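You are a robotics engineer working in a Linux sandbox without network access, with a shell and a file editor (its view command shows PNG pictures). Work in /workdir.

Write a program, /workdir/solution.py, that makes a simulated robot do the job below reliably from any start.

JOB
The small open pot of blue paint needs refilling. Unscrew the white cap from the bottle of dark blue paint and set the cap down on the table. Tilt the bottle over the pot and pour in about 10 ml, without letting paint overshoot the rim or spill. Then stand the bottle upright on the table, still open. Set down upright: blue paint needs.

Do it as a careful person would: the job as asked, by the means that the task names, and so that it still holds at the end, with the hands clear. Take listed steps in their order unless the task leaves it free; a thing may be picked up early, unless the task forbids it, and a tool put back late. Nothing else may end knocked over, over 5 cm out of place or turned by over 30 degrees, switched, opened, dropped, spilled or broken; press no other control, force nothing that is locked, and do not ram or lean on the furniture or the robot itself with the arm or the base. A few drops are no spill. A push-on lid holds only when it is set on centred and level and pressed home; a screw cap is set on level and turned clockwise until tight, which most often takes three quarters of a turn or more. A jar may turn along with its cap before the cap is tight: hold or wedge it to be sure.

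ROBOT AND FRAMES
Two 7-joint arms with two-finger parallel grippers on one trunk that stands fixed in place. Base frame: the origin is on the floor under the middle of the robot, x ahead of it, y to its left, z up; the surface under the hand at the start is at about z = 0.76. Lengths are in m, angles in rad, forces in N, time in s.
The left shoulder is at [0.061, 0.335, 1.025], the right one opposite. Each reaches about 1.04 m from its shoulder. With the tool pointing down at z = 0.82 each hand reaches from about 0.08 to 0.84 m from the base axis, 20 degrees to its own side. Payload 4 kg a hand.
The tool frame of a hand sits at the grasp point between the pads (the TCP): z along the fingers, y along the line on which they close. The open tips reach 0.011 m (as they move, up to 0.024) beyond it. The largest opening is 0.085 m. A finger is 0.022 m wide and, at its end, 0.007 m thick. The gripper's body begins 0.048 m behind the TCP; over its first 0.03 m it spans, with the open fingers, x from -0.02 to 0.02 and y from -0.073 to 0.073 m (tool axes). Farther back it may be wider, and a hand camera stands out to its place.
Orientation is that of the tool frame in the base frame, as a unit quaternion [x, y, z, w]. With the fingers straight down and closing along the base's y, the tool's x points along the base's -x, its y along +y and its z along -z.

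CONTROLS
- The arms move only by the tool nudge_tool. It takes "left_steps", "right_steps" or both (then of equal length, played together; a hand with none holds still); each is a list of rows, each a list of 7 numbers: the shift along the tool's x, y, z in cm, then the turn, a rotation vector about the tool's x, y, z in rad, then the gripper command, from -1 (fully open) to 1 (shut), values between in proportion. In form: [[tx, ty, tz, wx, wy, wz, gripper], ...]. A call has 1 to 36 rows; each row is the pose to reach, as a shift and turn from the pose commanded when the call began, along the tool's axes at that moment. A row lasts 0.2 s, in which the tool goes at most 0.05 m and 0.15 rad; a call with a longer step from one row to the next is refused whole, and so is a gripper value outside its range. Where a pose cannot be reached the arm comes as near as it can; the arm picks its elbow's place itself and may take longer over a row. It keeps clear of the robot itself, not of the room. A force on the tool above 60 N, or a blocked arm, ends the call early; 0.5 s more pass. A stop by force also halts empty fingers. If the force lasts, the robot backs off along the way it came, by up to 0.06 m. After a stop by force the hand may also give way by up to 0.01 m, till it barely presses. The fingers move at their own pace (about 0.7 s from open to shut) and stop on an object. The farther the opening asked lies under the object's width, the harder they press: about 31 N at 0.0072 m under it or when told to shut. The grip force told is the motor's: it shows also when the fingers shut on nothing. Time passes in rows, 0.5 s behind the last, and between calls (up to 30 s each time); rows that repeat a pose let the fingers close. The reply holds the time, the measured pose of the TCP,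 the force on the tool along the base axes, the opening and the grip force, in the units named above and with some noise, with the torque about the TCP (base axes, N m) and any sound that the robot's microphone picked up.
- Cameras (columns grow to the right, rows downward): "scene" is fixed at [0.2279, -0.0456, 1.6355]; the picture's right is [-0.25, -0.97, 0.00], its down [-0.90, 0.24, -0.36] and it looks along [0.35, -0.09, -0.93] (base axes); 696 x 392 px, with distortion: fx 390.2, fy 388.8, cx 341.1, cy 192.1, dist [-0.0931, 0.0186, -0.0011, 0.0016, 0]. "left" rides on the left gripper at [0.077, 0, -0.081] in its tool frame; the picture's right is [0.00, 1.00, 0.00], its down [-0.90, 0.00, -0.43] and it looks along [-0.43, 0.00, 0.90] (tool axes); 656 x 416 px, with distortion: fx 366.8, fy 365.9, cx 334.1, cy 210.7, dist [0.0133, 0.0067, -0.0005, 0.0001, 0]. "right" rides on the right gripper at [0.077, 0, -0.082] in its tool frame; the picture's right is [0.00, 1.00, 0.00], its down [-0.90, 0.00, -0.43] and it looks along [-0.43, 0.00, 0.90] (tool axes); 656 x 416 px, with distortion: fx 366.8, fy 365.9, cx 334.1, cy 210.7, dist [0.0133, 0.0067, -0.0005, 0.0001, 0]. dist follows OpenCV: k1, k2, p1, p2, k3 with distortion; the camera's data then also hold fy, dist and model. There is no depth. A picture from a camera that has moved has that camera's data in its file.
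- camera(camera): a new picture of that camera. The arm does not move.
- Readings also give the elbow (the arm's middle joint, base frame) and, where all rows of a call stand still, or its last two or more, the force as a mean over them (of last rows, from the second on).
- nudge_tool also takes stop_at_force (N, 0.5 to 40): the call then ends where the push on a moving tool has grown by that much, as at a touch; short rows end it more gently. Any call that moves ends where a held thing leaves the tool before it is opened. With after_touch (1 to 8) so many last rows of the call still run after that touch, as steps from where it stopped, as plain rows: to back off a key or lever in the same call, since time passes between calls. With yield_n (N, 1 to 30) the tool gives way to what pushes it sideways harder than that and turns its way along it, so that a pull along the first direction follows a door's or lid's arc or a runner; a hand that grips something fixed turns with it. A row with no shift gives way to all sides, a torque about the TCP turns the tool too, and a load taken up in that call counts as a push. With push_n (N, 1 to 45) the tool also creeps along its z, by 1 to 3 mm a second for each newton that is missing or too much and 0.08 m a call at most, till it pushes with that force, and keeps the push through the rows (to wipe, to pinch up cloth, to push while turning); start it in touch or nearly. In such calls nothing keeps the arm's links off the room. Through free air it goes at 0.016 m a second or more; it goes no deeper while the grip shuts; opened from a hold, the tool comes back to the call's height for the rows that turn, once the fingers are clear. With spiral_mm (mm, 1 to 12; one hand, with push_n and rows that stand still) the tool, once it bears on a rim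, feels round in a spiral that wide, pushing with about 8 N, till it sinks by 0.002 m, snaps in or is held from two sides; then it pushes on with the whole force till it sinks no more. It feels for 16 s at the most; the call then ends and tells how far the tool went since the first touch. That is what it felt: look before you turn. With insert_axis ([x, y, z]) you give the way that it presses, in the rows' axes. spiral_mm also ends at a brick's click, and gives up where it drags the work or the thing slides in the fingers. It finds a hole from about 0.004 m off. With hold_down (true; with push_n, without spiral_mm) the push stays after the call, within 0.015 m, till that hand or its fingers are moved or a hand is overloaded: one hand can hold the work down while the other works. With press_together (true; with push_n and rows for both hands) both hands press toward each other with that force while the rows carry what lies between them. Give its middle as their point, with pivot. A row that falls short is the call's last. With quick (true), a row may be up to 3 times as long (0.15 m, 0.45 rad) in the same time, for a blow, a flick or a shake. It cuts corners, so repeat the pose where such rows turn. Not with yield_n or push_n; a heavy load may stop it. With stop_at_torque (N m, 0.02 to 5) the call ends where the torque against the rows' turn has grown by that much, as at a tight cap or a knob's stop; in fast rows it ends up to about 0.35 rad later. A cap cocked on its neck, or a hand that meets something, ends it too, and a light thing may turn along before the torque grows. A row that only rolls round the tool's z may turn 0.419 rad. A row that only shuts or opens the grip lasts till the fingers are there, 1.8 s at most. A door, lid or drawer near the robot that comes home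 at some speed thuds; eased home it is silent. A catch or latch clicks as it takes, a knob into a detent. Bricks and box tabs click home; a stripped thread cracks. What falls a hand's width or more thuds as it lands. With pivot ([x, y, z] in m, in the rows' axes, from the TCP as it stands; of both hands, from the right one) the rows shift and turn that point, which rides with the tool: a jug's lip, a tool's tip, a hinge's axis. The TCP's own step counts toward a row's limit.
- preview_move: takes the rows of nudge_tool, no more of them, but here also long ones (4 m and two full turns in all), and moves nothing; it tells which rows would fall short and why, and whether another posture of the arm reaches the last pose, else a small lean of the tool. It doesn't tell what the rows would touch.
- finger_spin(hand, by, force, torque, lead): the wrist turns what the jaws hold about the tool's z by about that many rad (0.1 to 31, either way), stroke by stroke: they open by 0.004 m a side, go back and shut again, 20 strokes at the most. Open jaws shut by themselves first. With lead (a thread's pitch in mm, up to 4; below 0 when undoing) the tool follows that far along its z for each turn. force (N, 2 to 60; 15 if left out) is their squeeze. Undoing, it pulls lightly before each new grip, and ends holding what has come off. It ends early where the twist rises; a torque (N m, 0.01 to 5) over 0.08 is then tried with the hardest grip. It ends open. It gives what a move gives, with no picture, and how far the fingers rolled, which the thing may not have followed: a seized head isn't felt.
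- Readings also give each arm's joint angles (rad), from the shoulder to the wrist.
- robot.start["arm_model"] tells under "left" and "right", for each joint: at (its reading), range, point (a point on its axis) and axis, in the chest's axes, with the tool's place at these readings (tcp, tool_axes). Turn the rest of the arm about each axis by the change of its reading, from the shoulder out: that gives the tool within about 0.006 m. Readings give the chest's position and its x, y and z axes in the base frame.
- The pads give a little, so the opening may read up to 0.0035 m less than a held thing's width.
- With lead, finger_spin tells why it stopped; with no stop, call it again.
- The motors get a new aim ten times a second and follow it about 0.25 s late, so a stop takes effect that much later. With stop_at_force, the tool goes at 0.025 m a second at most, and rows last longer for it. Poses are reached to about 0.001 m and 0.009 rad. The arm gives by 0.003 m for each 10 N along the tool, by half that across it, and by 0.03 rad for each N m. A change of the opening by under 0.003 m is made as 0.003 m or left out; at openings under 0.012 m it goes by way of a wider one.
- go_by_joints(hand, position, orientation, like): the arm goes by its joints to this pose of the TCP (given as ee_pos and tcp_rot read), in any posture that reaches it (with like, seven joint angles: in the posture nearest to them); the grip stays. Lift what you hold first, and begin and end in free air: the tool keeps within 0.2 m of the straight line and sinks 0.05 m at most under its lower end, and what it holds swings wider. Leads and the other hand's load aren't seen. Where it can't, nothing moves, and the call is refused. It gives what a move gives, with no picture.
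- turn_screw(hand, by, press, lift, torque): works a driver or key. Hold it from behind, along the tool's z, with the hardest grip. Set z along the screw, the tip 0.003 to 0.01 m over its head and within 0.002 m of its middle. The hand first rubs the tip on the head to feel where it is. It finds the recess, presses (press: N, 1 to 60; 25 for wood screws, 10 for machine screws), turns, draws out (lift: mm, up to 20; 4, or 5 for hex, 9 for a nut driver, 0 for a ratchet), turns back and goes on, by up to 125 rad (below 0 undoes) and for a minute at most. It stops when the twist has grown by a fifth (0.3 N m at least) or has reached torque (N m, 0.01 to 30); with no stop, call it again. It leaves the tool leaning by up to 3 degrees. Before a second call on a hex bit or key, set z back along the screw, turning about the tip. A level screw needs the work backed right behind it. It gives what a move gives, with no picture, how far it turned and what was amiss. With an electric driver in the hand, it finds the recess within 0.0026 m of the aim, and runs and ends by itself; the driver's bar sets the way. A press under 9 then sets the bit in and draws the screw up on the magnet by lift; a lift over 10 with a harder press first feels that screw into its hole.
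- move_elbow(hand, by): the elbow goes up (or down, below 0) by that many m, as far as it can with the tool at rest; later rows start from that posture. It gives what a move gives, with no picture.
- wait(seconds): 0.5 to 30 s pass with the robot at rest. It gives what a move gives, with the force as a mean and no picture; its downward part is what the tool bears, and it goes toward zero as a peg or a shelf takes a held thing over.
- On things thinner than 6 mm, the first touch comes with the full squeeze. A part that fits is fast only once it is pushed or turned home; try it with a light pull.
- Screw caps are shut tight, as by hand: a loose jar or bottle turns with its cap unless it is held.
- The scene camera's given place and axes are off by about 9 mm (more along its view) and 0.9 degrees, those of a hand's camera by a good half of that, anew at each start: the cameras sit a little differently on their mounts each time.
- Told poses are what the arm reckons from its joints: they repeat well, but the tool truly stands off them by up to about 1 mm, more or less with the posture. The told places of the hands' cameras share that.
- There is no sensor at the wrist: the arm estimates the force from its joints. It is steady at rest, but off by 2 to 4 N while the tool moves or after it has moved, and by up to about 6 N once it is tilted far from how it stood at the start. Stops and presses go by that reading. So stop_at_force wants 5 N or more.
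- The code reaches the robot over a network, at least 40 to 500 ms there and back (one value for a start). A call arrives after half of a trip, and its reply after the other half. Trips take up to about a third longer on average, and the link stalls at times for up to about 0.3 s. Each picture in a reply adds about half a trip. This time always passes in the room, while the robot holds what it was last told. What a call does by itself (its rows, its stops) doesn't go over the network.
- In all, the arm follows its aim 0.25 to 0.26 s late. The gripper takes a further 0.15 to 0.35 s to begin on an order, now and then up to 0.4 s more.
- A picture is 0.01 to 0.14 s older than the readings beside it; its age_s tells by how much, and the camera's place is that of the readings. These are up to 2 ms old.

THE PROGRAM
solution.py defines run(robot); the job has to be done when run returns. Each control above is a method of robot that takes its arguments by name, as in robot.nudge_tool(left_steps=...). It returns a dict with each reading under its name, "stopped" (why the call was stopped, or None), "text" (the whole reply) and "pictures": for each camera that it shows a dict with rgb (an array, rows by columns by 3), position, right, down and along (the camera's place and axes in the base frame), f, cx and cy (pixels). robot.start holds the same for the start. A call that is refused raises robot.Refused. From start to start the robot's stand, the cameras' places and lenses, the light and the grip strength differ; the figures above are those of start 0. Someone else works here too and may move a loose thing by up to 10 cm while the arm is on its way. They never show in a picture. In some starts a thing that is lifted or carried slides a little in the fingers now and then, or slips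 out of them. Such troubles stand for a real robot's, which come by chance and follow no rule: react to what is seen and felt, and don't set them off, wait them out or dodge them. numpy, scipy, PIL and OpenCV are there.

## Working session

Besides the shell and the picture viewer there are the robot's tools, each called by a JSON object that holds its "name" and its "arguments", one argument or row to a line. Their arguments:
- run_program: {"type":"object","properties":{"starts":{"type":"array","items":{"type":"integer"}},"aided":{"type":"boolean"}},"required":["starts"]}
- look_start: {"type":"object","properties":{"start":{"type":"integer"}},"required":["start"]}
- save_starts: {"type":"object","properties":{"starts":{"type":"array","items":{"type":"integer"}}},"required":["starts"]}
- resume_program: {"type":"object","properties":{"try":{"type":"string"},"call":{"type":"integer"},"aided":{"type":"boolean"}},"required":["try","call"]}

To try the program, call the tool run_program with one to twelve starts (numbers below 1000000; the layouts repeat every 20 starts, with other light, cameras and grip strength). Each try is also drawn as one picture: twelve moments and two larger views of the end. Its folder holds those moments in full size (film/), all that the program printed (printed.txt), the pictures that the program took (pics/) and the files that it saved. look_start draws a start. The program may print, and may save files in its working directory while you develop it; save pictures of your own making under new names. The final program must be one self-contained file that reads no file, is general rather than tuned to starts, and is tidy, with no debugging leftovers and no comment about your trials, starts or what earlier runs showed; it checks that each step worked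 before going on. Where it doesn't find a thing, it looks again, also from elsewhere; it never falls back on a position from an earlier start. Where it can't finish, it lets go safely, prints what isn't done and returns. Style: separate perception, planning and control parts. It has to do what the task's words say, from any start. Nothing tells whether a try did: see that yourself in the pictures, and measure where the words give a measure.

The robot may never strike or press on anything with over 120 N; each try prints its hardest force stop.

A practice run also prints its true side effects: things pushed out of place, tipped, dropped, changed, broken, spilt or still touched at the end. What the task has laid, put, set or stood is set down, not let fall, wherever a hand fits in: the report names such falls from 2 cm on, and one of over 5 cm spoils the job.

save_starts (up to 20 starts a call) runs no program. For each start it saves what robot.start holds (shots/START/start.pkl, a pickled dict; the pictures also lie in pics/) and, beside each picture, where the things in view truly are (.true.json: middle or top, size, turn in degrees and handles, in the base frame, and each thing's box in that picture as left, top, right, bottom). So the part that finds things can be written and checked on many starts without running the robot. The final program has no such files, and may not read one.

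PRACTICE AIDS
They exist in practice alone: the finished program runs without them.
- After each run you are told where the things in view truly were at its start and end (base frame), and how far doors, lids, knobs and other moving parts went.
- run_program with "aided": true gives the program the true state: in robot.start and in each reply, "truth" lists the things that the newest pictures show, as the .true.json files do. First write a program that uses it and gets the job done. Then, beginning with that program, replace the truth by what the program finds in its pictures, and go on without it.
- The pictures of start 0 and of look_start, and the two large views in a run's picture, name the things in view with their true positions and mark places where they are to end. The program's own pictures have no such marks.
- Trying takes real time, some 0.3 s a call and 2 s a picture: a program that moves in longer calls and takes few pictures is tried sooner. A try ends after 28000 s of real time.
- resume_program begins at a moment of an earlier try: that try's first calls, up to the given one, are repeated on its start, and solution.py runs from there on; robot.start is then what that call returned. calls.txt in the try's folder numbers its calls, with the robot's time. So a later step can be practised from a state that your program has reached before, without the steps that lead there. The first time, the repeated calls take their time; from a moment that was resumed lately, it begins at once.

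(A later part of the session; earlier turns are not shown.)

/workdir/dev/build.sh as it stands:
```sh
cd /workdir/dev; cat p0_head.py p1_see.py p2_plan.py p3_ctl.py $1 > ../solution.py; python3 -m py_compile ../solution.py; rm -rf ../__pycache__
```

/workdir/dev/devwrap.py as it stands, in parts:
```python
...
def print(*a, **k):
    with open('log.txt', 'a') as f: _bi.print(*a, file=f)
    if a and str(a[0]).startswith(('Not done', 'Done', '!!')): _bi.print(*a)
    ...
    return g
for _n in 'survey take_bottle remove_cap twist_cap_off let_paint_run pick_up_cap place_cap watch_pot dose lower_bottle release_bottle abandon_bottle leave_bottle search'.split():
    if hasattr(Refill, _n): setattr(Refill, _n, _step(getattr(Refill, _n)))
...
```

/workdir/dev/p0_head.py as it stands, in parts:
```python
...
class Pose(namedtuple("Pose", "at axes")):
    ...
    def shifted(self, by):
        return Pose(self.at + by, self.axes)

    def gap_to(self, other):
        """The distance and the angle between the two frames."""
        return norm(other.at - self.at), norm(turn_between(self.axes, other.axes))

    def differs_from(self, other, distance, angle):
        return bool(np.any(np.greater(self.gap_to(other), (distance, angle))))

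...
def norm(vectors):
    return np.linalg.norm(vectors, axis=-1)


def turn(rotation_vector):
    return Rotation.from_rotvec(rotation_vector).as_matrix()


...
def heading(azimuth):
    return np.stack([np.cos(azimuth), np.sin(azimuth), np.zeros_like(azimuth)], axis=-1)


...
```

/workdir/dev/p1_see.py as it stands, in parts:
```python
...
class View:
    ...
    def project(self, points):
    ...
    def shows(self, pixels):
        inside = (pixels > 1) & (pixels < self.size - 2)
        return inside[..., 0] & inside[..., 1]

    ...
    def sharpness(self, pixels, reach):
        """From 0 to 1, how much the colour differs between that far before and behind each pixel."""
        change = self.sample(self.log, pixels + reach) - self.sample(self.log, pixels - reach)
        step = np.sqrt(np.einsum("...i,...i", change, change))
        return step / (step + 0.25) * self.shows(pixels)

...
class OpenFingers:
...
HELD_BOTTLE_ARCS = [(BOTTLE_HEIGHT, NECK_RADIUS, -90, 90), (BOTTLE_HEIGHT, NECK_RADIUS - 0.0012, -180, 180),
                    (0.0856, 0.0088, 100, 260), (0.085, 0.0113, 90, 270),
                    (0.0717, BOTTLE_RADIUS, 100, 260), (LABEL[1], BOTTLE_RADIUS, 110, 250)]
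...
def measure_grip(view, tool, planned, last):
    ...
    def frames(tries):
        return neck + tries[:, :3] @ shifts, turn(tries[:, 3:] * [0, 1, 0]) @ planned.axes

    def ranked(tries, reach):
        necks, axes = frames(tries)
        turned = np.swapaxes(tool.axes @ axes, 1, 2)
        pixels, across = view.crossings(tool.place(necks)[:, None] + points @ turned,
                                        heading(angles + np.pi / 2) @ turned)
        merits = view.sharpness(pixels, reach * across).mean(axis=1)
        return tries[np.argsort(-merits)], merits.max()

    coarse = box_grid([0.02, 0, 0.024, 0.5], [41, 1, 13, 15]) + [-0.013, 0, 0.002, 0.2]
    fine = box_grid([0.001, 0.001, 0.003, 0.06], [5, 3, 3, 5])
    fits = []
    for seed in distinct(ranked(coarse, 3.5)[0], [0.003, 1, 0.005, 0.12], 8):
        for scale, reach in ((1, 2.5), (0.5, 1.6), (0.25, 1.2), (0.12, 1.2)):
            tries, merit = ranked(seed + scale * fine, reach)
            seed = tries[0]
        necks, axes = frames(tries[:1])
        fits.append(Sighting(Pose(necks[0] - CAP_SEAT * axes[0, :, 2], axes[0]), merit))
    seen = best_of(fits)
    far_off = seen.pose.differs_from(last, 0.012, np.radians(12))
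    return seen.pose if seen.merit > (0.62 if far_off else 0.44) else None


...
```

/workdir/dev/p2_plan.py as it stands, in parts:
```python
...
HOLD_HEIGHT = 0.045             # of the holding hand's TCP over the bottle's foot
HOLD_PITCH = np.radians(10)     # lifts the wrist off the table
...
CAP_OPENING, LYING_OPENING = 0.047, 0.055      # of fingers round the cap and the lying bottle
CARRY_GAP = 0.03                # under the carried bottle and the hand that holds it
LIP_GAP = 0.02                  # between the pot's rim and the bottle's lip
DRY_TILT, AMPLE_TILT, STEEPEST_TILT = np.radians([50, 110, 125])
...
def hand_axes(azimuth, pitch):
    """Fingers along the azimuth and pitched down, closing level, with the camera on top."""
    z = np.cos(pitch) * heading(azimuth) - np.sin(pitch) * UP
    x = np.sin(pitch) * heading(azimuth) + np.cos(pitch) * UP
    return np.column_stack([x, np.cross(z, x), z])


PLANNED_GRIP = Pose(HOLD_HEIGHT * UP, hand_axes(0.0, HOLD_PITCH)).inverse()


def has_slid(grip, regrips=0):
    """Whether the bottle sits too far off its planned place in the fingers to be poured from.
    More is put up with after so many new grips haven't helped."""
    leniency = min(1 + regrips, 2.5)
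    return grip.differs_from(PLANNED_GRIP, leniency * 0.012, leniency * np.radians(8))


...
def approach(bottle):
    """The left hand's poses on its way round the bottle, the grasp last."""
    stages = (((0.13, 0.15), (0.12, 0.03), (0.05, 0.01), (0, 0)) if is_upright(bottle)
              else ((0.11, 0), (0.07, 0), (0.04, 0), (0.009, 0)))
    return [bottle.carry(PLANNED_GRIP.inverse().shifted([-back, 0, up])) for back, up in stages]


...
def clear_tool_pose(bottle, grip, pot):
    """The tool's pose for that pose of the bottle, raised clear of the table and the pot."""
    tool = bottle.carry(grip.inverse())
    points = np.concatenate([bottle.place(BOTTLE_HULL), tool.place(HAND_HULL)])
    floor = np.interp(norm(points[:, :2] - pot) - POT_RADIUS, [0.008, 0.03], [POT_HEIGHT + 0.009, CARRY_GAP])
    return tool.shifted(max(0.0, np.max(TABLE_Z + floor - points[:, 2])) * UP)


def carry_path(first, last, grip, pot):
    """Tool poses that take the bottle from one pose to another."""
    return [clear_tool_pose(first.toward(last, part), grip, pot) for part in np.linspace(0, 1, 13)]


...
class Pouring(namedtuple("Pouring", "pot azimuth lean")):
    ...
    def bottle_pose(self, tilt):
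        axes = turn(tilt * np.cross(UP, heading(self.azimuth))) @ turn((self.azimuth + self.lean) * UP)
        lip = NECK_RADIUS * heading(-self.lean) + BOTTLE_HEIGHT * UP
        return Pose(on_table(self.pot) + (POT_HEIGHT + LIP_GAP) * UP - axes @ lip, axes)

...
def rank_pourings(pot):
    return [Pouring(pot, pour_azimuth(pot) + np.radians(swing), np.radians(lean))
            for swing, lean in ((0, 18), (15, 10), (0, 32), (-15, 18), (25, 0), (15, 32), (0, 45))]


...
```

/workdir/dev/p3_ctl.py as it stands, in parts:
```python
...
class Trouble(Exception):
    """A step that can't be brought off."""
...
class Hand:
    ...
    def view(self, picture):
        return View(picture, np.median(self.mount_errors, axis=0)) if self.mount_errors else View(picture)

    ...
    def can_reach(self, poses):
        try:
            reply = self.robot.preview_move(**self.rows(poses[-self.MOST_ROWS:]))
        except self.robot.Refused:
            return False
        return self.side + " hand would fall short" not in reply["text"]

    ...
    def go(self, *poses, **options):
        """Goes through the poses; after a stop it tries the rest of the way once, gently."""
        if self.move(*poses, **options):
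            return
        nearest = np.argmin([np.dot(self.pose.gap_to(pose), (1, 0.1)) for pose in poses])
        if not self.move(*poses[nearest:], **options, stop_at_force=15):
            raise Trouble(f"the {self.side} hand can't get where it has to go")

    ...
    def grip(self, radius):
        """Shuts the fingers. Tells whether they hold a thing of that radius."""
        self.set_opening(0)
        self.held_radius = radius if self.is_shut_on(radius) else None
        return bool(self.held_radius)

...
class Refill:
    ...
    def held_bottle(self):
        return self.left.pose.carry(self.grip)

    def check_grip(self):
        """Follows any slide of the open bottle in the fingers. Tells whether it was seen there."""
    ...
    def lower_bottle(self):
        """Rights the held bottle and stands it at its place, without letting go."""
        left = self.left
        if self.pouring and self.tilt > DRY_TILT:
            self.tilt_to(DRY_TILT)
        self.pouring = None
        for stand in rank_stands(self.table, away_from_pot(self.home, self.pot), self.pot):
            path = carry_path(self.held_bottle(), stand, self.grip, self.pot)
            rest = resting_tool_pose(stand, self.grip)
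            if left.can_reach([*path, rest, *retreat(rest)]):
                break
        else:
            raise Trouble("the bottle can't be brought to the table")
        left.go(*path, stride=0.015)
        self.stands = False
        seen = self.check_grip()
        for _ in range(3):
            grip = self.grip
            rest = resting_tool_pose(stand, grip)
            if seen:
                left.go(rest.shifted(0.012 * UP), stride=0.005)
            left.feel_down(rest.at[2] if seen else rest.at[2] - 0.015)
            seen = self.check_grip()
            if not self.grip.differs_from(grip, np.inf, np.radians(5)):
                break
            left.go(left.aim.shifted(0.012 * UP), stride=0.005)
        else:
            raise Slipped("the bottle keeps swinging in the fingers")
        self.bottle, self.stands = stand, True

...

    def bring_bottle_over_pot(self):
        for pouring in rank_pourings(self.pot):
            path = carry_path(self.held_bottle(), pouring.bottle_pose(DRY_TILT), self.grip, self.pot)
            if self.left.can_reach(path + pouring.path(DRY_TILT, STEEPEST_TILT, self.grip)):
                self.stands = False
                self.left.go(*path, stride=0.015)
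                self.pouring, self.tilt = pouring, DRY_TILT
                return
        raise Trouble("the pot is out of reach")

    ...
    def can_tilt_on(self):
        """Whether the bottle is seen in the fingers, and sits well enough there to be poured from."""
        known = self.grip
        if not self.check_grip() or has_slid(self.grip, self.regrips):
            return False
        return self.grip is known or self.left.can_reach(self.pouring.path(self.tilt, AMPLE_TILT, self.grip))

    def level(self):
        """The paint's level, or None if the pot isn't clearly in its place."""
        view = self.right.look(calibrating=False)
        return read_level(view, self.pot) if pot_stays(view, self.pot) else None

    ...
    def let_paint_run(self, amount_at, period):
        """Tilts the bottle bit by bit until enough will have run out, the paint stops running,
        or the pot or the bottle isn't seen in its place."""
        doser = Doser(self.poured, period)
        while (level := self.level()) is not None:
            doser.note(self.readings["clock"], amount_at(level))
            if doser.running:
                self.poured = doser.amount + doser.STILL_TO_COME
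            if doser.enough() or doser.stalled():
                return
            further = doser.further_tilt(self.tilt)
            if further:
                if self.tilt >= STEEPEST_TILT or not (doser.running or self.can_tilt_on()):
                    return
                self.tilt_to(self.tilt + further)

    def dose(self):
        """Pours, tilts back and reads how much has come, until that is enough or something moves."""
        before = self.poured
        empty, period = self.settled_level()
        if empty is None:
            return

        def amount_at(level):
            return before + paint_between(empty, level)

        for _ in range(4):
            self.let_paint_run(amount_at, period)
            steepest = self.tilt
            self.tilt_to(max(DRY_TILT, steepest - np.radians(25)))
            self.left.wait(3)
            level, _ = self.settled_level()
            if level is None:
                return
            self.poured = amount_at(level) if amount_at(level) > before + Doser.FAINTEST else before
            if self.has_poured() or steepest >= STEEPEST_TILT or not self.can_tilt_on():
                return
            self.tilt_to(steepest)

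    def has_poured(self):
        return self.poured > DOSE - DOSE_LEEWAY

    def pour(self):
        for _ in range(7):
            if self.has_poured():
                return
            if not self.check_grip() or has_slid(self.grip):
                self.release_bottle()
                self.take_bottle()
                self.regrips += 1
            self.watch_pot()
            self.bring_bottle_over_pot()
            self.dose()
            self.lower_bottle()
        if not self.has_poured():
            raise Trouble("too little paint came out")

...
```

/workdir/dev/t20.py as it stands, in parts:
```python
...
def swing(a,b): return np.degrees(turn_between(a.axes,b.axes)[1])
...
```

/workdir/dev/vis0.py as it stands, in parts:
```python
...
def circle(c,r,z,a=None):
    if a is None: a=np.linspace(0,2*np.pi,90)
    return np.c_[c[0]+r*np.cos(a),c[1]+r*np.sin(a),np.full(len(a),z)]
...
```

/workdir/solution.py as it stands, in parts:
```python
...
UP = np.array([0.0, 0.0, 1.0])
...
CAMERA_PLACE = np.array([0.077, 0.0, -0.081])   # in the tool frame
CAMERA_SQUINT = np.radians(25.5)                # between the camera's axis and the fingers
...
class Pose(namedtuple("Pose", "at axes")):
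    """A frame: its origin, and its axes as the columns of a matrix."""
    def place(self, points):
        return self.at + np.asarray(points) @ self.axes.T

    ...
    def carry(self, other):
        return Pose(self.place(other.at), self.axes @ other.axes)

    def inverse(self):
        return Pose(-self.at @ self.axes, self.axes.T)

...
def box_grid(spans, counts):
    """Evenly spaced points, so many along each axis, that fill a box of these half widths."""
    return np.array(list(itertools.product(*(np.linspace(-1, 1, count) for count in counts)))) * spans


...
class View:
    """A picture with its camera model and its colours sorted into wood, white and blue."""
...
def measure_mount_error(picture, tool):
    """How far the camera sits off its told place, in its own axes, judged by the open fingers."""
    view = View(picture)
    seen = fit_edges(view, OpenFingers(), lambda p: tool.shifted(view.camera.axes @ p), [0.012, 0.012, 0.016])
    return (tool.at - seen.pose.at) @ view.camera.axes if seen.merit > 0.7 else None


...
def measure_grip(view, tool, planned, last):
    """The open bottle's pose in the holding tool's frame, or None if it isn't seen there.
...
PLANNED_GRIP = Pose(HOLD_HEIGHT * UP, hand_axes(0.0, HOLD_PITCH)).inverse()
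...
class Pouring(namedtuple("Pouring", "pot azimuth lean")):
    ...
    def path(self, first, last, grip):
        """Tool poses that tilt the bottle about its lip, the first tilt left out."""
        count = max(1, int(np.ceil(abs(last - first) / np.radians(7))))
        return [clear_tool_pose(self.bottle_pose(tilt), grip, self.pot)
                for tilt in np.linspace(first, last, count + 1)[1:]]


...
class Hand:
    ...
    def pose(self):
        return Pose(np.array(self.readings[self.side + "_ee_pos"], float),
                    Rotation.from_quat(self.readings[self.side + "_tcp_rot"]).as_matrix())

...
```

View /workdir/runs/031_start43/film.png

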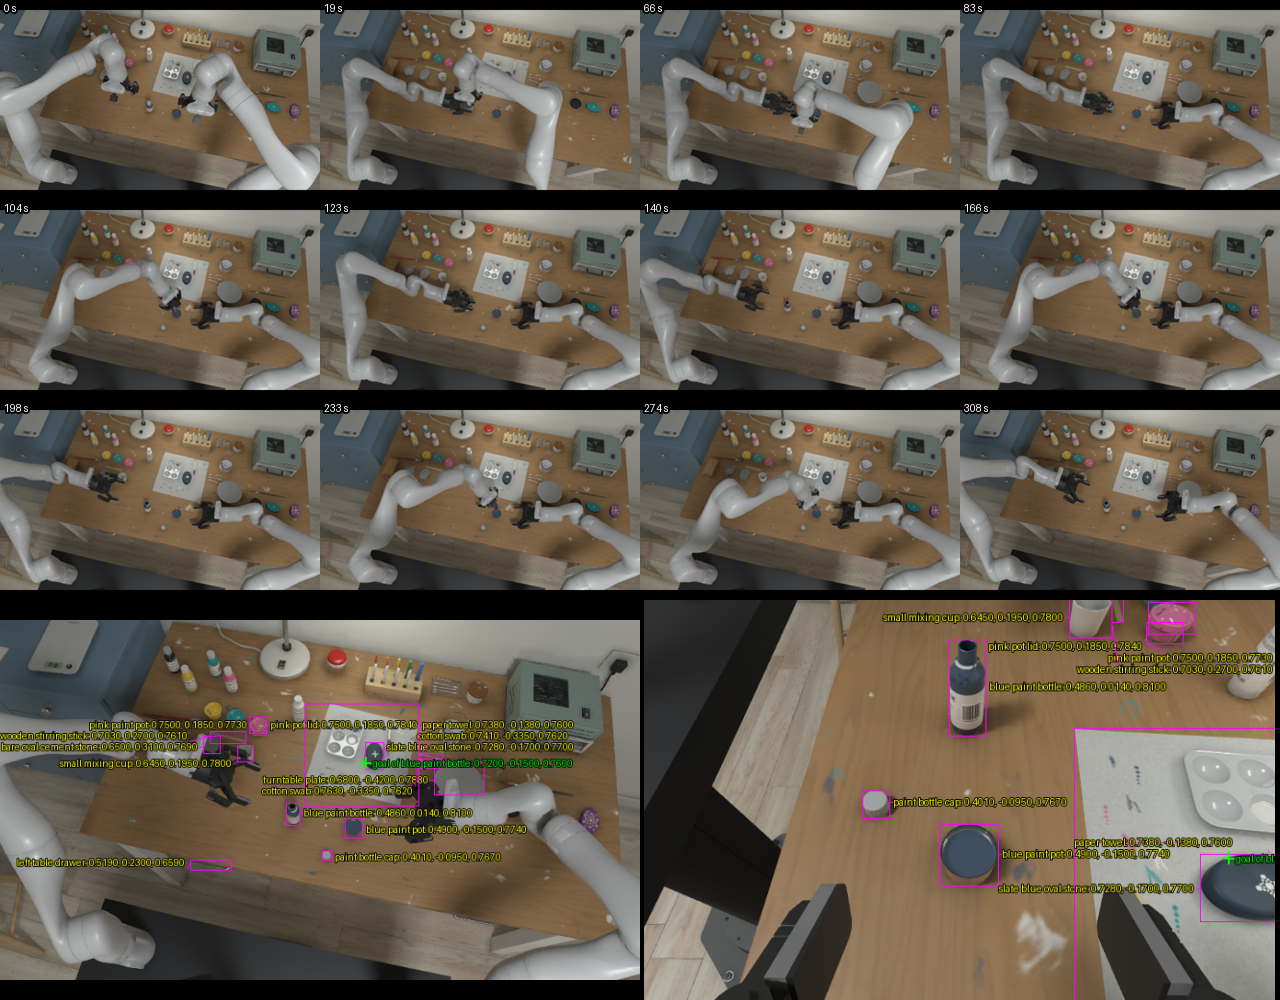

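```bash
cd /workdir/runs/031_start43; sed -n 28,66p calls.txt | tr '\n' ';'; ls pics | grep left | tr '\n' ' '; python3 - <<'E'
import glob,cv2,numpy as np,re
fs=sorted(glob.glob('pics/*left.png'))
print(len(fs))
E
```

```text
28 78.0 s camera;29 78.9 s preview_move;30 83.3 s nudge_tool;31 83.7 s camera;32 84.3 s camera;33 85.0 s preview_move;34 89.7 s nudge_tool;35 91.0 s wait;36 92.4 s wait;37 92.8 s camera;38 93.3 s camera;39 93.9 s camera;40 95.5 s wait;41 95.8 s camera;42 96.4 s camera;43 97.4 s camera;44 99.8 s nudge_tool;45 103.6 s wait;46 105.0 s wait;47 106.4 s wait;48 106.8 s camera;49 107.3 s camera;50 107.9 s camera;51 109.5 s wait;52 109.8 s camera;53 110.8 s preview_move;54 114.3 s nudge_tool;55 114.6 s camera;56 115.5 s camera;57 121.2 s nudge_tool;58 122.5 s wait;59 124.2 s nudge_tool;60 125.6 s wait;61 126.0 s camera;62 126.9 s camera;63 127.8 s camera;64 128.8 s camera;65 131.2 s nudge_tool;66 134.0 s nudge_tool;000_left.json 000_left.png 001_left.json 001_left.png 005_left.json 005_left.png 007_left.json 007_left.png 010_left.json 010_left.png 012_left.json 012_left.png 035_left.json 035_left.png 036_left.json 036_left.png 053_left.json 053_left.png 054_left.json 054_left.png 065_left.json 065_left.png 068_left.json 068_left.png 069_left.json 069_left.png 076_left.json 076_left.png 077_left.json 077_left.png 078_left.json 078_left.png 079_left.json 079_left.png 086_left.json 086_left.png 089_left.json 089_left.png 091_left.json 091_left.png 093_left.json 093_left.png 110_left.json 110_left.png 121_left.json 121_left.png 124_left.json 124_left.png 129_left.json 129_left.png 130_left.json 130_left.png 137_left.json 137_left.png 139_left.json 139_left.png 141_left.json 141_left.png 143_left.json 143_left.png 160_left.json 160_left.png 163_left.json 163_left.png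 166_left.json 166_left.png 170_left.json 170_left.png 174_left.json 174_left.png 177_left.json 177_left.png 180_left.json 180_left.png 183_left.json 183_left.png 186_left.json 186_left.png 190_left.json 190_left.png 193_left.json 193_left.png 196_left.json 196_left.png 199_left.json 199_left.png 202_left.json 202_left.png 206_left.json 206_left.png 209_left.json 209_left.png 236_left.json 236_left.png 240_left.json 240_left.png 241_left.json 241_left.png 245_left.json 245_left.png 50
```

```bash
cd /workdir/runs/031_start43; python3 - <<'E'
import cv2,numpy as np
ids=['036','053','054','065','068','069','076','110','124','160','166','240']
ims=[]
for i in ids:
    im=cv2.resize(cv2.imread(f'pics/{i}_left.png'),None,fx=0.55,fy=0.55,interpolation=cv2.INTER_AREA)
    cv2.putText(im,i,(4,16),0,0.55,(0,255,255),2); ims.append(im)
cv2.imwrite('/workdir/pics/z.png',np.vstack([np.hstack(ims[k:k+4]) for k in (0,4,8)]))
E
```

```text
(no output)
```

View /workdir/pics/z.png

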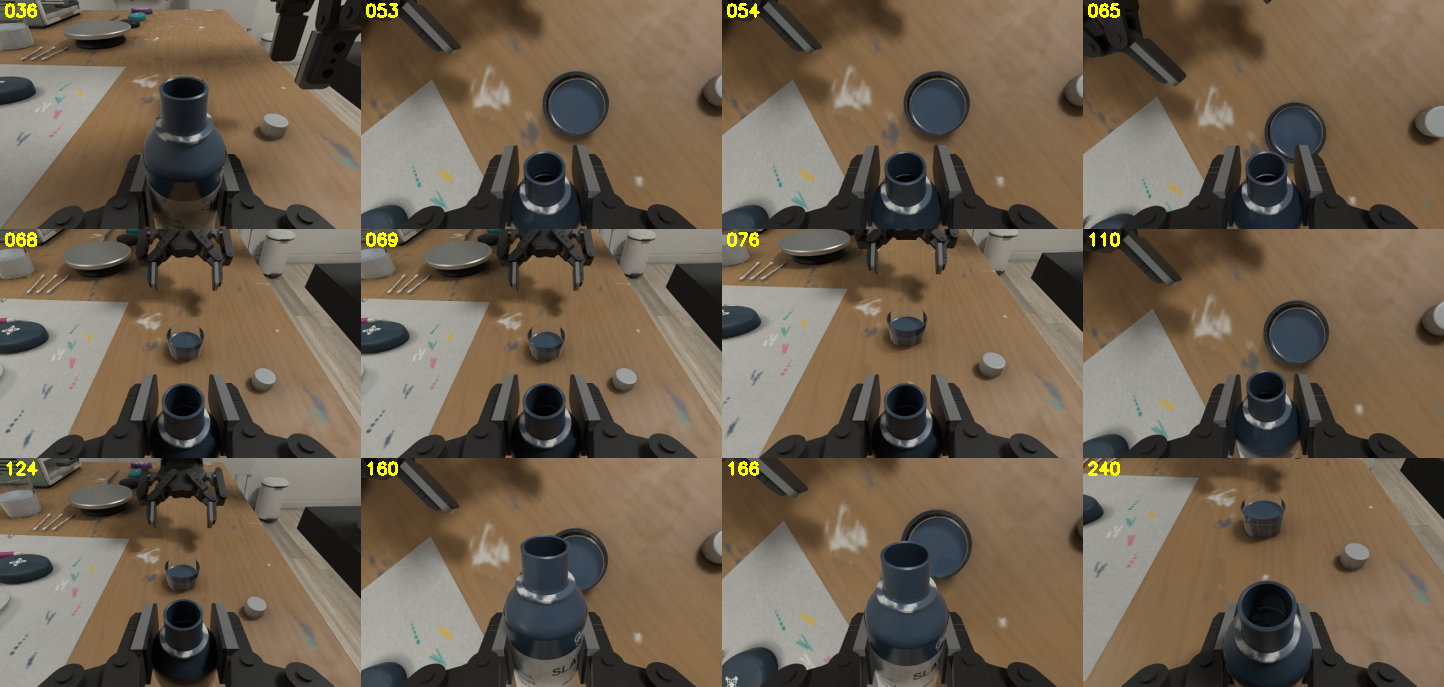

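```bash
cd /workdir/runs/031_start43; cat pics/053_left.json | head -c 700; cat > /workdir/dev/g43.py <<'E'
import sys,json,cv2,numpy as np
sys.path.insert(0,'/workdir'); sys.dont_write_bytecode=True
import solution as S
from solution import *
np.set_printoptions(precision=1,suppress=True)
def load(d,i):
    p=json.load(open(f'{d}/pics/{i}_left.json')); p['rgb']=cv2.imread(f'{d}/pics/{i}_left.png')[...,::-1].copy(); return p
def cam(p): return Pose(np.array(p['position']),np.column_stack([p['right'],p['down'],p['along']]))
def tool_of(p,rel): return cam(p).carry(rel.inverse())
def setup(d):
    p0=load(d,'000')
    # start pose: fingers straight down
    c=cam(p0); 
    s,co=np.sin(CAMERA_SQUINT),np.cos(CAMERA_SQUINT)
    rel=Pose(CAMERA_PLACE,np.column_stack([[0,1,0],[-co,0,-s],[-s,0,co]]))
    errs=[measure_mount_error(load(d,i),tool_of(load(d,i),rel)) for i in ('000','001','005')]
    return rel,np.median([e for e in errs if e is not None],axis=0)
if __name__=='__main__':
    d='/workdir/runs/031_start43'; rel,me=setup(d); print(me*1000)
    best=S.best_of; last=[None]
    def spy(f):
        last[0]=best(f); return last[0]
    S.best_of=spy
    for i in ['036','053','054','065','068','069','076','077','078','079','110','121','124','129','130','160','166','236','240','241']:
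        p=load(d,i); g=measure_grip(View(p,me),tool_of(p,rel),PLANNED_GRIP,PLANNED_GRIP); s=last[0]
        print(i,g is not None,s.pose.at*1000,'swing %.0f'%(np.degrees(np.arctan2(-s.pose.axes[2,2],s.pose.axes[0,2]))-10),'mid',1000*(s.pose.place(.05*UP)-PLANNED_GRIP.place(.05*UP)),'merit %.2f'%s.merit)
E
python3 /workdir/dev/g43.py
```

```text
{"position": [0.4924, -0.1215, 0.9376], "right": [-0.7812, 0.5758, -0.2414], "down": [0.6101, 0.7859, -0.1], "along": [0.1322, -0.2254, -0.9653], "f": 366.8, "cx": 334.1, "cy": 210.7, "fy": 365.9, "dist": [0.0133, 0.0067, -0.0005, 0.0001, 0], "model": "radial", "age_s": 0.033}[-0.4 -1.2  5.3]
036 True [-43.2  -0.4   8. ] swing 0 mid [ 1.1 -0.4 -0. ] merit 0.71
053 True [-73.7  -0.5  11.2] swing 4 mid [-30.1  -0.5   0.2] merit 0.62
054 True [-73.7  -0.5  11.2] swing 4 mid [-30.1  -0.5   0.2] merit 0.63
065 False [-73.3  -0.5  11.5] swing 4 mid [-29.7  -0.5   0.1] merit 0.61
068 False [-69.6  -0.2  53.3] swing 24 mid [-33.2  -0.2  25.9] merit 0.61
069 False [-70.8  -0.5  53.6] swing 24 mid [-34.2  -0.5  26.5] merit 0.61
076 False [-69.6  -0.2  53.3] swing 24 mid [-33.2  -0.2  25.9] merit 0.61
077 False [-70.8  -0.4  53.6] swing 24 mid [-34.2  -0.4  26.5] merit 0.61
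078 True [-70.8  -0.5  53.6] swing 24 mid [-34.2  -0.5  26.5] merit 0.62
079 False [-69.9  -0.2  53.3] swing 24 mid [-33.5  -0.2  26.1] merit 0.61
110 True [-72.2  -0.6  20.1] swing 5 mid [-28.9  -0.6   7.6] merit 0.68
121 True [-72.1  -0.6  20.4] swing 6 mid [-28.9  -0.6   7.8] merit 0.66
124 True [-73.1  -0.6  18.8] swing 4 mid [-29.6  -0.6   7.3] merit 0.72
129 True [-72.4  -0.6  19.5] swing 5 mid [-29.   -0.6   7.4] merit 0.72
130 True [-73.   -0.6  19.1] swing 5 mid [-29.5  -0.6   7.4] merit 0.72
160 True [-42.7  -0.2   9. ] swing 1 mid [ 1.4 -0.2  0. ] merit 0.70
166 True [-43.1  -0.2  11. ] swing 5 mid [ 0.3 -0.2 -0.6] merit 0.69
236 True [-46.6  -0.4  14. ] swing 15 mid [-6.3 -0.4 -6.3] merit 0.63
240 True [-46.1  -0.4  15. ] swing 16 mid [-6.  -0.4 -5.9] merit 0.67
241 True [-46.7  -0.4  13.8] swing 15 mid [-6.3 -0.4 -6.4] merit 0.66
```

```bash
cat > /workdir/dev/g43b.py <<'E'
from g43 import *
d='/workdir/runs/031_start43'; rel,me=setup(d)
def G(x,z,sw): return Pose(np.array([x,-.5,z])/1000, turn([0,np.radians(sw),0])@PLANNED_GRIP.axes)
def draw(i,grips):
    p=load(d,i); v=View(p,me); t=tool_of(p,rel); K=3
    im=cv2.resize(np.clip((p['rgb'][...,::-1]/255.)**0.7*255,0,255).astype(np.uint8),None,fx=K,fy=K,interpolation=cv2.INTER_CUBIC)
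    for g,col in grips:
        for h,r,a,b in HELD_BOTTLE_ARCS:
            for q in v.project(t.carry(g).place(r*heading(np.radians(np.arange(a,b+1,13.)))+h*UP)):
                cv2.circle(im,tuple(np.round((q+.5)*K).astype(int)),2,col,-1)
    im=im[245*K:416*K,260*K:405*K].copy(); cv2.putText(im,i,(4,20),0,0.7,(0,255,255),2); return im
A,B=(G(-73.7,11.2,4),(0,255,0)),(G(-69.6,53.3,24),(0,0,255))
cv2.imwrite('/workdir/pics/z.png',np.hstack([draw('065',[A]),draw('068',[A]),draw('068',[B])]))
E
cd /workdir/dev; python3 g43b.py
```

```text
(no output)
```

View /workdir/pics/z.png

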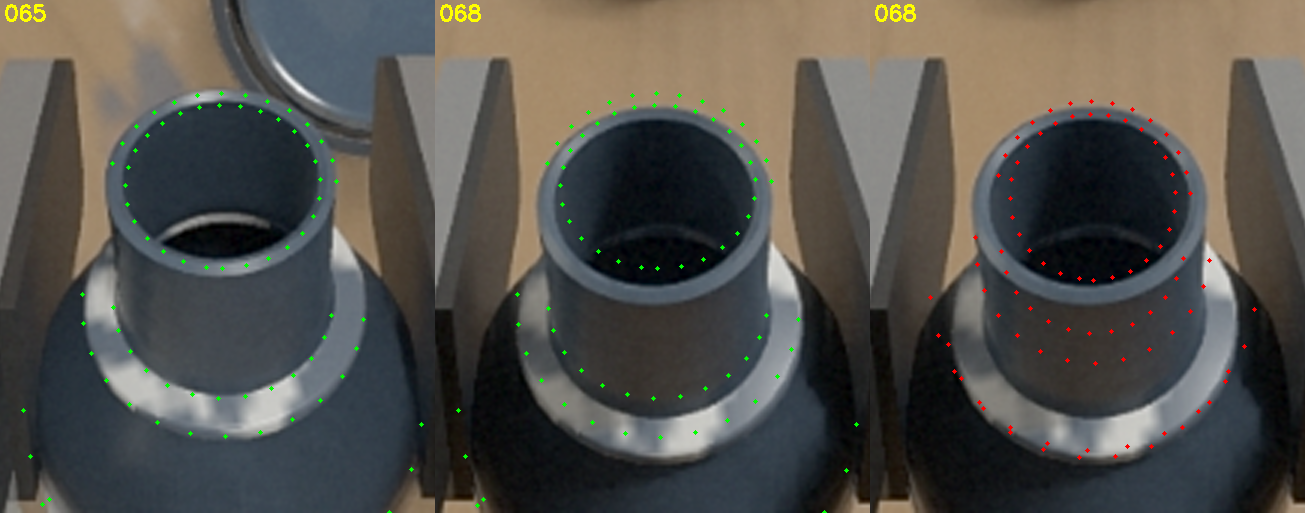

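```bash
cd /workdir/dev; ls; cat > gtest.py <<'E'
import sys,glob,pickle,re,time,importlib.util
from g43 import *
def cases():
    out=[]
    for f in glob.glob('/workdir/runs/01[3-7]_start20/grips.pkl'):
        for k,(pic,tool,g,me,t) in enumerate(pickle.load(open(f,'rb'))):
            out.append((f[14:17]+'_%d'%k,pic,me,Pose(*tool),Pose(*g)))
    d='/workdir/runs/031_start43'; rel,me=setup(d)
    for i in ['053','054','065','068','069','076','077','078','079','110','121','124','129','236','240']:
        p=load(d,i); out.append(('43_'+i,p,me,tool_of(p,rel),None))
    for d in sorted(glob.glob('/workdir/runs/0[23][069]_start*')+glob.glob('/workdir/runs/021_start*')):
        if d[14:17] in('020',): continue
        L=open(d+'/log.txt').read().split('\n'); errs=[]; n=None; cnt=0
        for j,l in enumerate(L):
            m=re.match(r'#(\d+) cam (\w+)',l)
            if m: n,side=int(m[1]),m[2]
            if 'measure_mount_error [' in l and (n is None and not errs or n and side=='left') and len(errs)<3: errs.append(np.array(l.split('[')[1].strip(' ]').split(),float)/1000)
            if 'measure_grip' in l:
                cnt+=1
                if cnt%4==1 or 'None' in l:
                    pic,r=pickle.load(open(d+'/c%03d.pkl'%n,'rb'))
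                    tool=Pose(np.array(r['left_ee_pos']),Rotation.from_quat(r['left_tcp_rot']).as_matrix())
                    g=None
                    if 'None' not in l:
                        a,z=[np.array(x.split(),float) for x in re.findall(r'\[([^\]]*)\]',l)]
                        g=Pose(a/1000,turn([0,np.arctan2(-z[2],z[0])-HOLD_PITCH,0])@PLANNED_GRIP.axes)
                    out.append((d[14:]+'_%d'%n,pic,np.median(errs,axis=0) if '026' not in d else np.array([-.5,1.1,-2.4])/1000,tool,g))
    return out
def one(c):
    name,pic,me,tool,g=c
    last=[None]
    def spy(f): last[0]=BEST(f); return last[0]
    S.best_of=spy
    v=View(pic,me); t0=time.process_time(); measure_grip(v,tool,PLANNED_GRIP,PLANNED_GRIP); s=last[0]
    return name,tuple(s.pose),s.merit,None if g is None else tuple(g),time.process_time()-t0
BEST=S.best_of
if __name__=='__main__':
    from multiprocessing import Pool
    with Pool(8) as P: res=P.map(one,cases())
    good=[];
    for name,p,m,g,t in res:
        p=Pose(*p); sw=np.degrees(np.arctan2(-p.axes[2,2],p.axes[0,2]))-10; tcp=p.inverse().at*1000
        far=p.differs_from(PLANNED_GRIP,0.012,np.radians(12))
        if g is not None:
            g=Pose(*g); e=(1000*norm(p.place(.09*UP)-g.place(.09*UP)),np.degrees(p.gap_to(g)[1]))
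            if e[0]<4 and e[1]<4: good.append((m,far)); continue
        print(name,'tcp',tcp,'swing %.0f merit %.2f'%(sw,m),'' if g is None else 'ERR %.0f mm %.0f deg; true tcp %s'%(*e,g.inverse().at*1000))
    good=np.array(good); print(len(good),'good; merits near',np.percentile(100*good[good[:,1]==0,0],[0,5,50]),'far',np.percentile(100*good[good[:,1]==1,0],[0,5,25,50]),'time %.2f'%np.mean([r[4] for r in res]))
E
nproc; OMP_NUM_THREADS=1 OPENBLAS_NUM_THREADS=1 python3 gtest.py
```

```text
build.sh
devwrap.py
e1.py
e2.py
e3.py
e4.py
e5.py
ev.py
exp1.py
exp2.py
exp3.py
g.sh
g43.py
g43b.py
grips_a.pkl
grips_b.pkl
grips_c.pkl
ids.py
inhand.py
inject.py
inject2.py
inject3.py
kin.py
lib0.py
mk_d.py
mo.py
old
old2
p0_head.py
p1_see.py
p2_plan.bak
p2_plan.py
p3_ctl.bak
p3_ctl.py
reach.py
resume1.py
sum.sh
t1.py
t10.py
t11.py
t12.py
t13.py
t14.py
t15.py
t16.py
t17.py
t18.py
t19.py
t2.py
t20.py
t21.py
t22.py
t23.py
t24.py
t25.py
t26.py
t27.py
t3.py
t4.py
t5.py
t6.py
t7.py
t8.py
t9.py
vis0.py
2
015_10 tcp [ 3.1 -0.7 65.4] swing 42 merit 0.51 ERR 34 mm 31 deg; true tcp [  5.9  -2.  103.2]
015_11 tcp [-6.8 -1.6 80.9] swing 41 merit 0.36 ERR 40 mm 1 deg; true tcp [ 15.1   2.4 114.1]
43_053 tcp [ 6.7 -0.5 74.3] swing 4 merit 0.62 
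43_054 tcp [ 6.7 -0.5 74.3] swing 4 merit 0.63 
43_065 tcp [ 6.8 -0.5 73.9] swing 4 merit 0.61 
43_068 tcp [-4.7 -0.2 87.5] swing 24 merit 0.61 
43_069 tcp [-4.9 -0.5 88.6] swing 24 merit 0.61 
43_076 tcp [-4.7 -0.2 87.5] swing 24 merit 0.61 
43_077 tcp [-4.9 -0.4 88.6] swing 24 merit 0.61 
43_078 tcp [-4.9 -0.5 88.6] swing 24 merit 0.62 
43_079 tcp [-4.8 -0.2 87.8] swing 24 merit 0.61 
43_110 tcp [-0.1 -0.6 74.9] swing 5 merit 0.68 
43_121 tcp [-0.2 -0.6 74.9] swing 6 merit 0.66 
43_124 tcp [-0.1 -0.6 75.4] swing 4 merit 0.72 
43_129 tcp [-0.  -0.6 74.9] swing 5 merit 0.72 
43_236 tcp [ 7.1 -0.4 48.2] swing 15 merit 0.63 
43_240 tcp [ 6.5 -0.4 48. ] swing 16 merit 0.67 
029_start6_77 tcp [-1.  -0.1 59.8] swing -10 merit 0.60 
029_start6_78 tcp [-1.  -0.1 59.8] swing -10 merit 0.60 
029_start6_90 tcp [-1.6  0.1 59.7] swing -10 merit 0.61 
029_start6_91 tcp [-1.5  0.  59.8] swing -10 merit 0.60 
029_start6_103 tcp [-0.7 -0.1 60.3] swing -10 merit 0.61 
029_start6_104 tcp [-0.7 -0.1 60.2] swing -10 merit 0.61 
029_start6_116 tcp [-1.3 -0.1 59.9] swing -10 merit 0.61 
029_start6_117 tcp [-1.1 -0.1 59.9] swing -10 merit 0.60 
206 good; merits near [59.6 60.9 68.7] far [63.  65.6 68.9 71.3] time 0.34
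```

```bash
cd /workdir/dev; cp p1_see.py p1_see.bak; cp p2_plan.py p2_plan.bak; cp p3_ctl.py p3_ctl.bak; cp ../solution.py /workdir/dev/final_031.py; python3 - <<'E'
p=open('p1_see.py').read()
old=p[p.index("    coarse = box_grid([0.02, 0, 0.024"):p.index("    fine = box_grid")]
new='''    def between_pads(tries):
        necks, axes = frames(tries)
        beside, _, over_neck = np.einsum("ni,nij->jn", -necks, axes)
        return tries[(abs(beside) < 0.02) & (over_neck < -0.007)]

    coarse = between_pads(box_grid([0.026, 0, 0.024, 0.5], [53, 1, 13, 15]) + [-0.019, 0, 0.002, 0.2])
'''
p=p.replace(old,new,1)
p=p.replace("seen.merit > (0.62 if far_off else 0.44)","seen.merit > (0.57 if far_off else 0.44)")
open('p1_see.py','w').write(p)
E
sh build.sh; sed -i 's/Pool(8)/Pool(2)/' gtest.py; OMP_NUM_THREADS=1 OPENBLAS_NUM_THREADS=1 python3 gtest.py
```

```text
015_10 tcp [ 5.6 -0.6 84.3] swing 37 merit 0.56 ERR 16 mm 26 deg; true tcp [  5.9  -2.  103.2]
015_11 tcp [-6.8 -1.6 80.9] swing 41 merit 0.36 ERR 40 mm 1 deg; true tcp [ 15.1   2.4 114.1]
43_053 tcp [ 6.7 -0.5 74.3] swing 4 merit 0.62 
43_054 tcp [ 6.7 -0.5 74.3] swing 4 merit 0.63 
43_065 tcp [ 6.8 -0.5 73.9] swing 4 merit 0.61 
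43_068 tcp [ 9.2 -0.6 73.9] swing 3 merit 0.63 
43_069 tcp [-3.3 -1.2 79.2] swing 29 merit 0.59 
43_076 tcp [-3.7  0.1 81.5] swing 28 merit 0.60 
43_077 tcp [-3.6  0.1 81.5] swing 28 merit 0.60 
43_078 tcp [-3.4 -1.4 79.2] swing 29 merit 0.60 
43_079 tcp [-3.4 -1.2 79.2] swing 29 merit 0.60 
43_110 tcp [-0.1 -0.6 74.9] swing 5 merit 0.68 
43_121 tcp [-0.2 -0.6 74.9] swing 6 merit 0.66 
43_124 tcp [-0.1 -0.6 75.4] swing 4 merit 0.72 
43_129 tcp [-0.  -0.6 74.9] swing 5 merit 0.72 
43_236 tcp [ 7.1 -0.4 48.2] swing 15 merit 0.63 
43_240 tcp [ 6.5 -0.4 48. ] swing 16 merit 0.67 
029_start6_77 tcp [-1.  -0.1 59.8] swing -10 merit 0.60 
029_start6_78 tcp [-1.  -0.1 59.8] swing -10 merit 0.60 
029_start6_90 tcp [-1.6  0.1 59.7] swing -10 merit 0.61 
029_start6_91 tcp [-1.5  0.  59.8] swing -10 merit 0.60 
029_start6_103 tcp [-0.7 -0.1 60.3] swing -10 merit 0.61 
029_start6_104 tcp [-0.7 -0.1 60.2] swing -10 merit 0.61 
029_start6_116 tcp [-1.3 -0.1 59.9] swing -10 merit 0.61 
029_start6_117 tcp [-1.1 -0.1 59.9] swing -10 merit 0.60 
206 good; merits near [59.6 60.9 68.7] far [63.  65.6 68.9 71.3] time 0.29
```

```bash
cd /workdir/dev; python3 - <<'E'
p=open('p1_see.py').read()
p=p.replace('''        merits = view.sharpness(pixels, reach * across).mean(axis=1)
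''','''        in_view = np.maximum(view.shows(pixels).sum(axis=1), 0.7 * len(points))
        merits = view.sharpness(pixels, reach * across).sum(axis=1) / in_view
''',1)
open('p1_see.py','w').write(p)
E
sh build.sh; OMP_NUM_THREADS=1 OPENBLAS_NUM_THREADS=1 python3 gtest.py
```

```text
015_10 tcp [13.8 -1.  77.2] swing 21 merit 0.58 ERR 25 mm 10 deg; true tcp [  5.9  -2.  103.2]
015_11 tcp [-6.8 -1.6 80.9] swing 41 merit 0.36 ERR 40 mm 1 deg; true tcp [ 15.1   2.4 114.1]
43_053 tcp [ 7.2 -0.6 75.3] swing 1 merit 0.77 
43_054 tcp [ 7.4 -0.5 75.5] swing 0 merit 0.76 
43_065 tcp [ 6.8 -0.5 73.6] swing 4 merit 0.75 
43_068 tcp [ 9.2 -0.6 73.9] swing 3 merit 0.80 
43_069 tcp [ 9.1 -0.6 73.9] swing 3 merit 0.80 
43_076 tcp [ 8.7 -0.6 74.4] swing 3 merit 0.80 
43_077 tcp [ 9.4 -0.6 74. ] swing 2 merit 0.80 
43_078 tcp [ 8.7 -0.6 74.5] swing 3 merit 0.80 
43_079 tcp [ 8.7 -0.6 74.4] swing 3 merit 0.80 
43_110 tcp [ 0.8 -0.6 74.4] swing 4 merit 0.75 
43_121 tcp [ 0.6 -0.5 74. ] swing 5 merit 0.72 
43_124 tcp [ 0.2 -0.6 74.5] swing 5 merit 0.77 
43_129 tcp [ 0.2 -0.6 74.4] swing 5 merit 0.77 
43_236 tcp [ 7.2 -0.4 48.6] swing 15 merit 0.71 
43_240 tcp [ 8.2 -0.4 48.4] swing 14 merit 0.75 
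029_start6_77 tcp [-1.  -0.1 59.8] swing -10 merit 0.60 
029_start6_78 tcp [-1.  -0.1 59.8] swing -10 merit 0.60 
029_start6_90 tcp [-1.6  0.1 59.7] swing -10 merit 0.61 
029_start6_91 tcp [-1.5  0.  59.8] swing -10 merit 0.60 
029_start6_103 tcp [-0.7 -0.1 60.3] swing -10 merit 0.61 
029_start6_104 tcp [-0.7 -0.1 60.2] swing -10 merit 0.61 
029_start6_116 tcp [-1.3 -0.1 59.9] swing -10 merit 0.61 
029_start6_117 tcp [-1.1 -0.1 59.9] swing -10 merit 0.60 
206 good; merits near [59.6 60.9 68.7] far [63.  66.  68.9 71.5] time 0.32
```

```bash
cd /workdir/dev; python3 - <<'E'
p=open('p1_see.py').read()
p=p.replace("seen.merit > (0.57 if far_off else 0.44)","seen.merit > (0.62 if far_off else 0.44)")
open('p1_see.py','w').write(p)

p=open('p2_plan.py').read()
p=p.replace("CARRY_GAP = 0.03                # under","CARRY_GAP = 0.024               # under",1)
p=p.replace('''PLANNED_GRIP = Pose(HOLD_HEIGHT * UP, hand_axes(0.0, HOLD_PITCH)).inverse()
''','''PLANNED_HOLD = Pose(HOLD_HEIGHT * UP, hand_axes(0.0, HOLD_PITCH))     # the tool in the bottle's frame
PLANNED_GRIP = PLANNED_HOLD.inverse()                                 # the bottle in the tool's frame
''',1)
p=p.replace("return grip.differs_from(PLANNED_GRIP, leniency * 0.012, leniency * np.radians(8))","return grip.inverse().differs_from(PLANNED_HOLD, leniency * 0.009, leniency * np.radians(8))",1)
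p=p.replace("bottle.carry(PLANNED_GRIP.inverse().shifted(","bottle.carry(PLANNED_HOLD.shifted(",1)
open('p2_plan.py','w').write(p)

c=open('p3_ctl.py').read()
c=c.replace('''        left.go(*path, stride=0.015)
        self.stands = False
        seen = self.check_grip()
''','''        left.go(*path, stride=0.015)
        self.set_bottle_down(stand)

    def set_bottle_down(self, stand):
        """Brings the held bottle down on that place right under it, righting any swing."""
        left = self.left
        self.stands = False
        seen = self.check_grip()
''',1)
old=c[c.index("    def bring_bottle_over_pot"):c.index("    def level(self)")]
new='''    def grip_is_sound(self):
        """Whether the bottle is seen in the fingers, and sits well enough there to be poured from."""
        known = self.grip
        if not self.check_grip() or has_slid(self.grip, self.regrips):
            return False
        return (self.grip is known or self.pouring is None
                or self.left.can_reach(self.pouring.path(self.tilt, AMPLE_TILT, self.grip)))

    def lift_bottle(self):
        self.stands = False
        self.left.go(clear_tool_pose(self.held_bottle(), self.grip, self.pot), stride=0.015)

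    def bring_bottle_over_pot(self):
        for pouring in rank_pourings(self.pot):
            path = carry_path(self.held_bottle(), pouring.bottle_pose(DRY_TILT), self.grip, self.pot)
            if self.left.can_reach(path + pouring.path(DRY_TILT, STEEPEST_TILT, self.grip)):
                self.left.go(*path[1:], stride=0.015)
                self.pouring, self.tilt = pouring, DRY_TILT
                return
        raise Trouble("the pot is out of reach")

    def tilt_to(self, tilt):
        self.left.go(*self.pouring.path(self.tilt, tilt, self.grip))
        self.tilt = tilt

'''
c=c.replace(old,new,1)
c=c.replace("self.can_tilt_on()","self.grip_is_sound()")
c=c.replace('''        before = self.poured
        empty, period''','''        before = self.poured
        self.tilt_to(DRY_TILT)
        empty, period''',1)
c=c.replace('''        for _ in range(7):
            if self.has_poured():''','''        for _ in range(10):
            if self.has_poured():''',1)
c=c.replace('''            self.bring_bottle_over_pot()
            self.dose()
            self.lower_bottle()
''','''            self.lift_bottle()
            if not self.grip_is_sound():
                self.set_bottle_down(self.bottle)
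                continue
            self.bring_bottle_over_pot()
            if self.grip_is_sound():
                self.dose()
            self.lower_bottle()
''',1)
open('p3_ctl.py','w').write(c)
d=open('devwrap.py').read()
d=d.replace("dose lower_bottle","dose lift_bottle lower_bottle")
open('devwrap.py','w').write(d)
E
diff p3_ctl.bak p3_ctl.py | head -90; sh build.sh devwrap.py
```

```text
265a266,270
>         self.set_bottle_down(stand)
> 
>     def set_bottle_down(self, stand):
>         """Brings the held bottle down on that place right under it, righting any swing."""
>         left = self.left
384a390,401
>     def grip_is_sound(self):
>         """Whether the bottle is seen in the fingers, and sits well enough there to be poured from."""
>         known = self.grip
>         if not self.check_grip() or has_slid(self.grip, self.regrips):
>             return False
>         return (self.grip is known or self.pouring is None
>                 or self.left.can_reach(self.pouring.path(self.tilt, AMPLE_TILT, self.grip)))
> 
>     def lift_bottle(self):
>         self.stands = False
>         self.left.go(clear_tool_pose(self.held_bottle(), self.grip, self.pot), stride=0.015)
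> 
389,390c406
<                 self.stands = False
<                 self.left.go(*path, stride=0.015)
---
>                 self.left.go(*path[1:], stride=0.015)
399,405d414
<     def can_tilt_on(self):
<         """Whether the bottle is seen in the fingers, and sits well enough there to be poured from."""
<         known = self.grip
<         if not self.check_grip() or has_slid(self.grip, self.regrips):
<             return False
<         return self.grip is known or self.left.can_reach(self.pouring.path(self.tilt, AMPLE_TILT, self.grip))
< 
430c439
<                 if self.tilt >= STEEPEST_TILT or not (doser.running or self.can_tilt_on()):
---
>                 if self.tilt >= STEEPEST_TILT or not (doser.running or self.grip_is_sound()):
436a446
>         self.tilt_to(DRY_TILT)
453c463
<             if self.has_poured() or steepest >= STEEPEST_TILT or not self.can_tilt_on():
---
>             if self.has_poured() or steepest >= STEEPEST_TILT or not self.grip_is_sound():
461c471
<         for _ in range(7):
---
>         for _ in range(10):
468a479,482
>             self.lift_bottle()
>             if not self.grip_is_sound():
>                 self.set_bottle_down(self.bottle)
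>                 continue
470c484,485
<             self.dose()
---
>             if self.grip_is_sound():
>                 self.dose()
```

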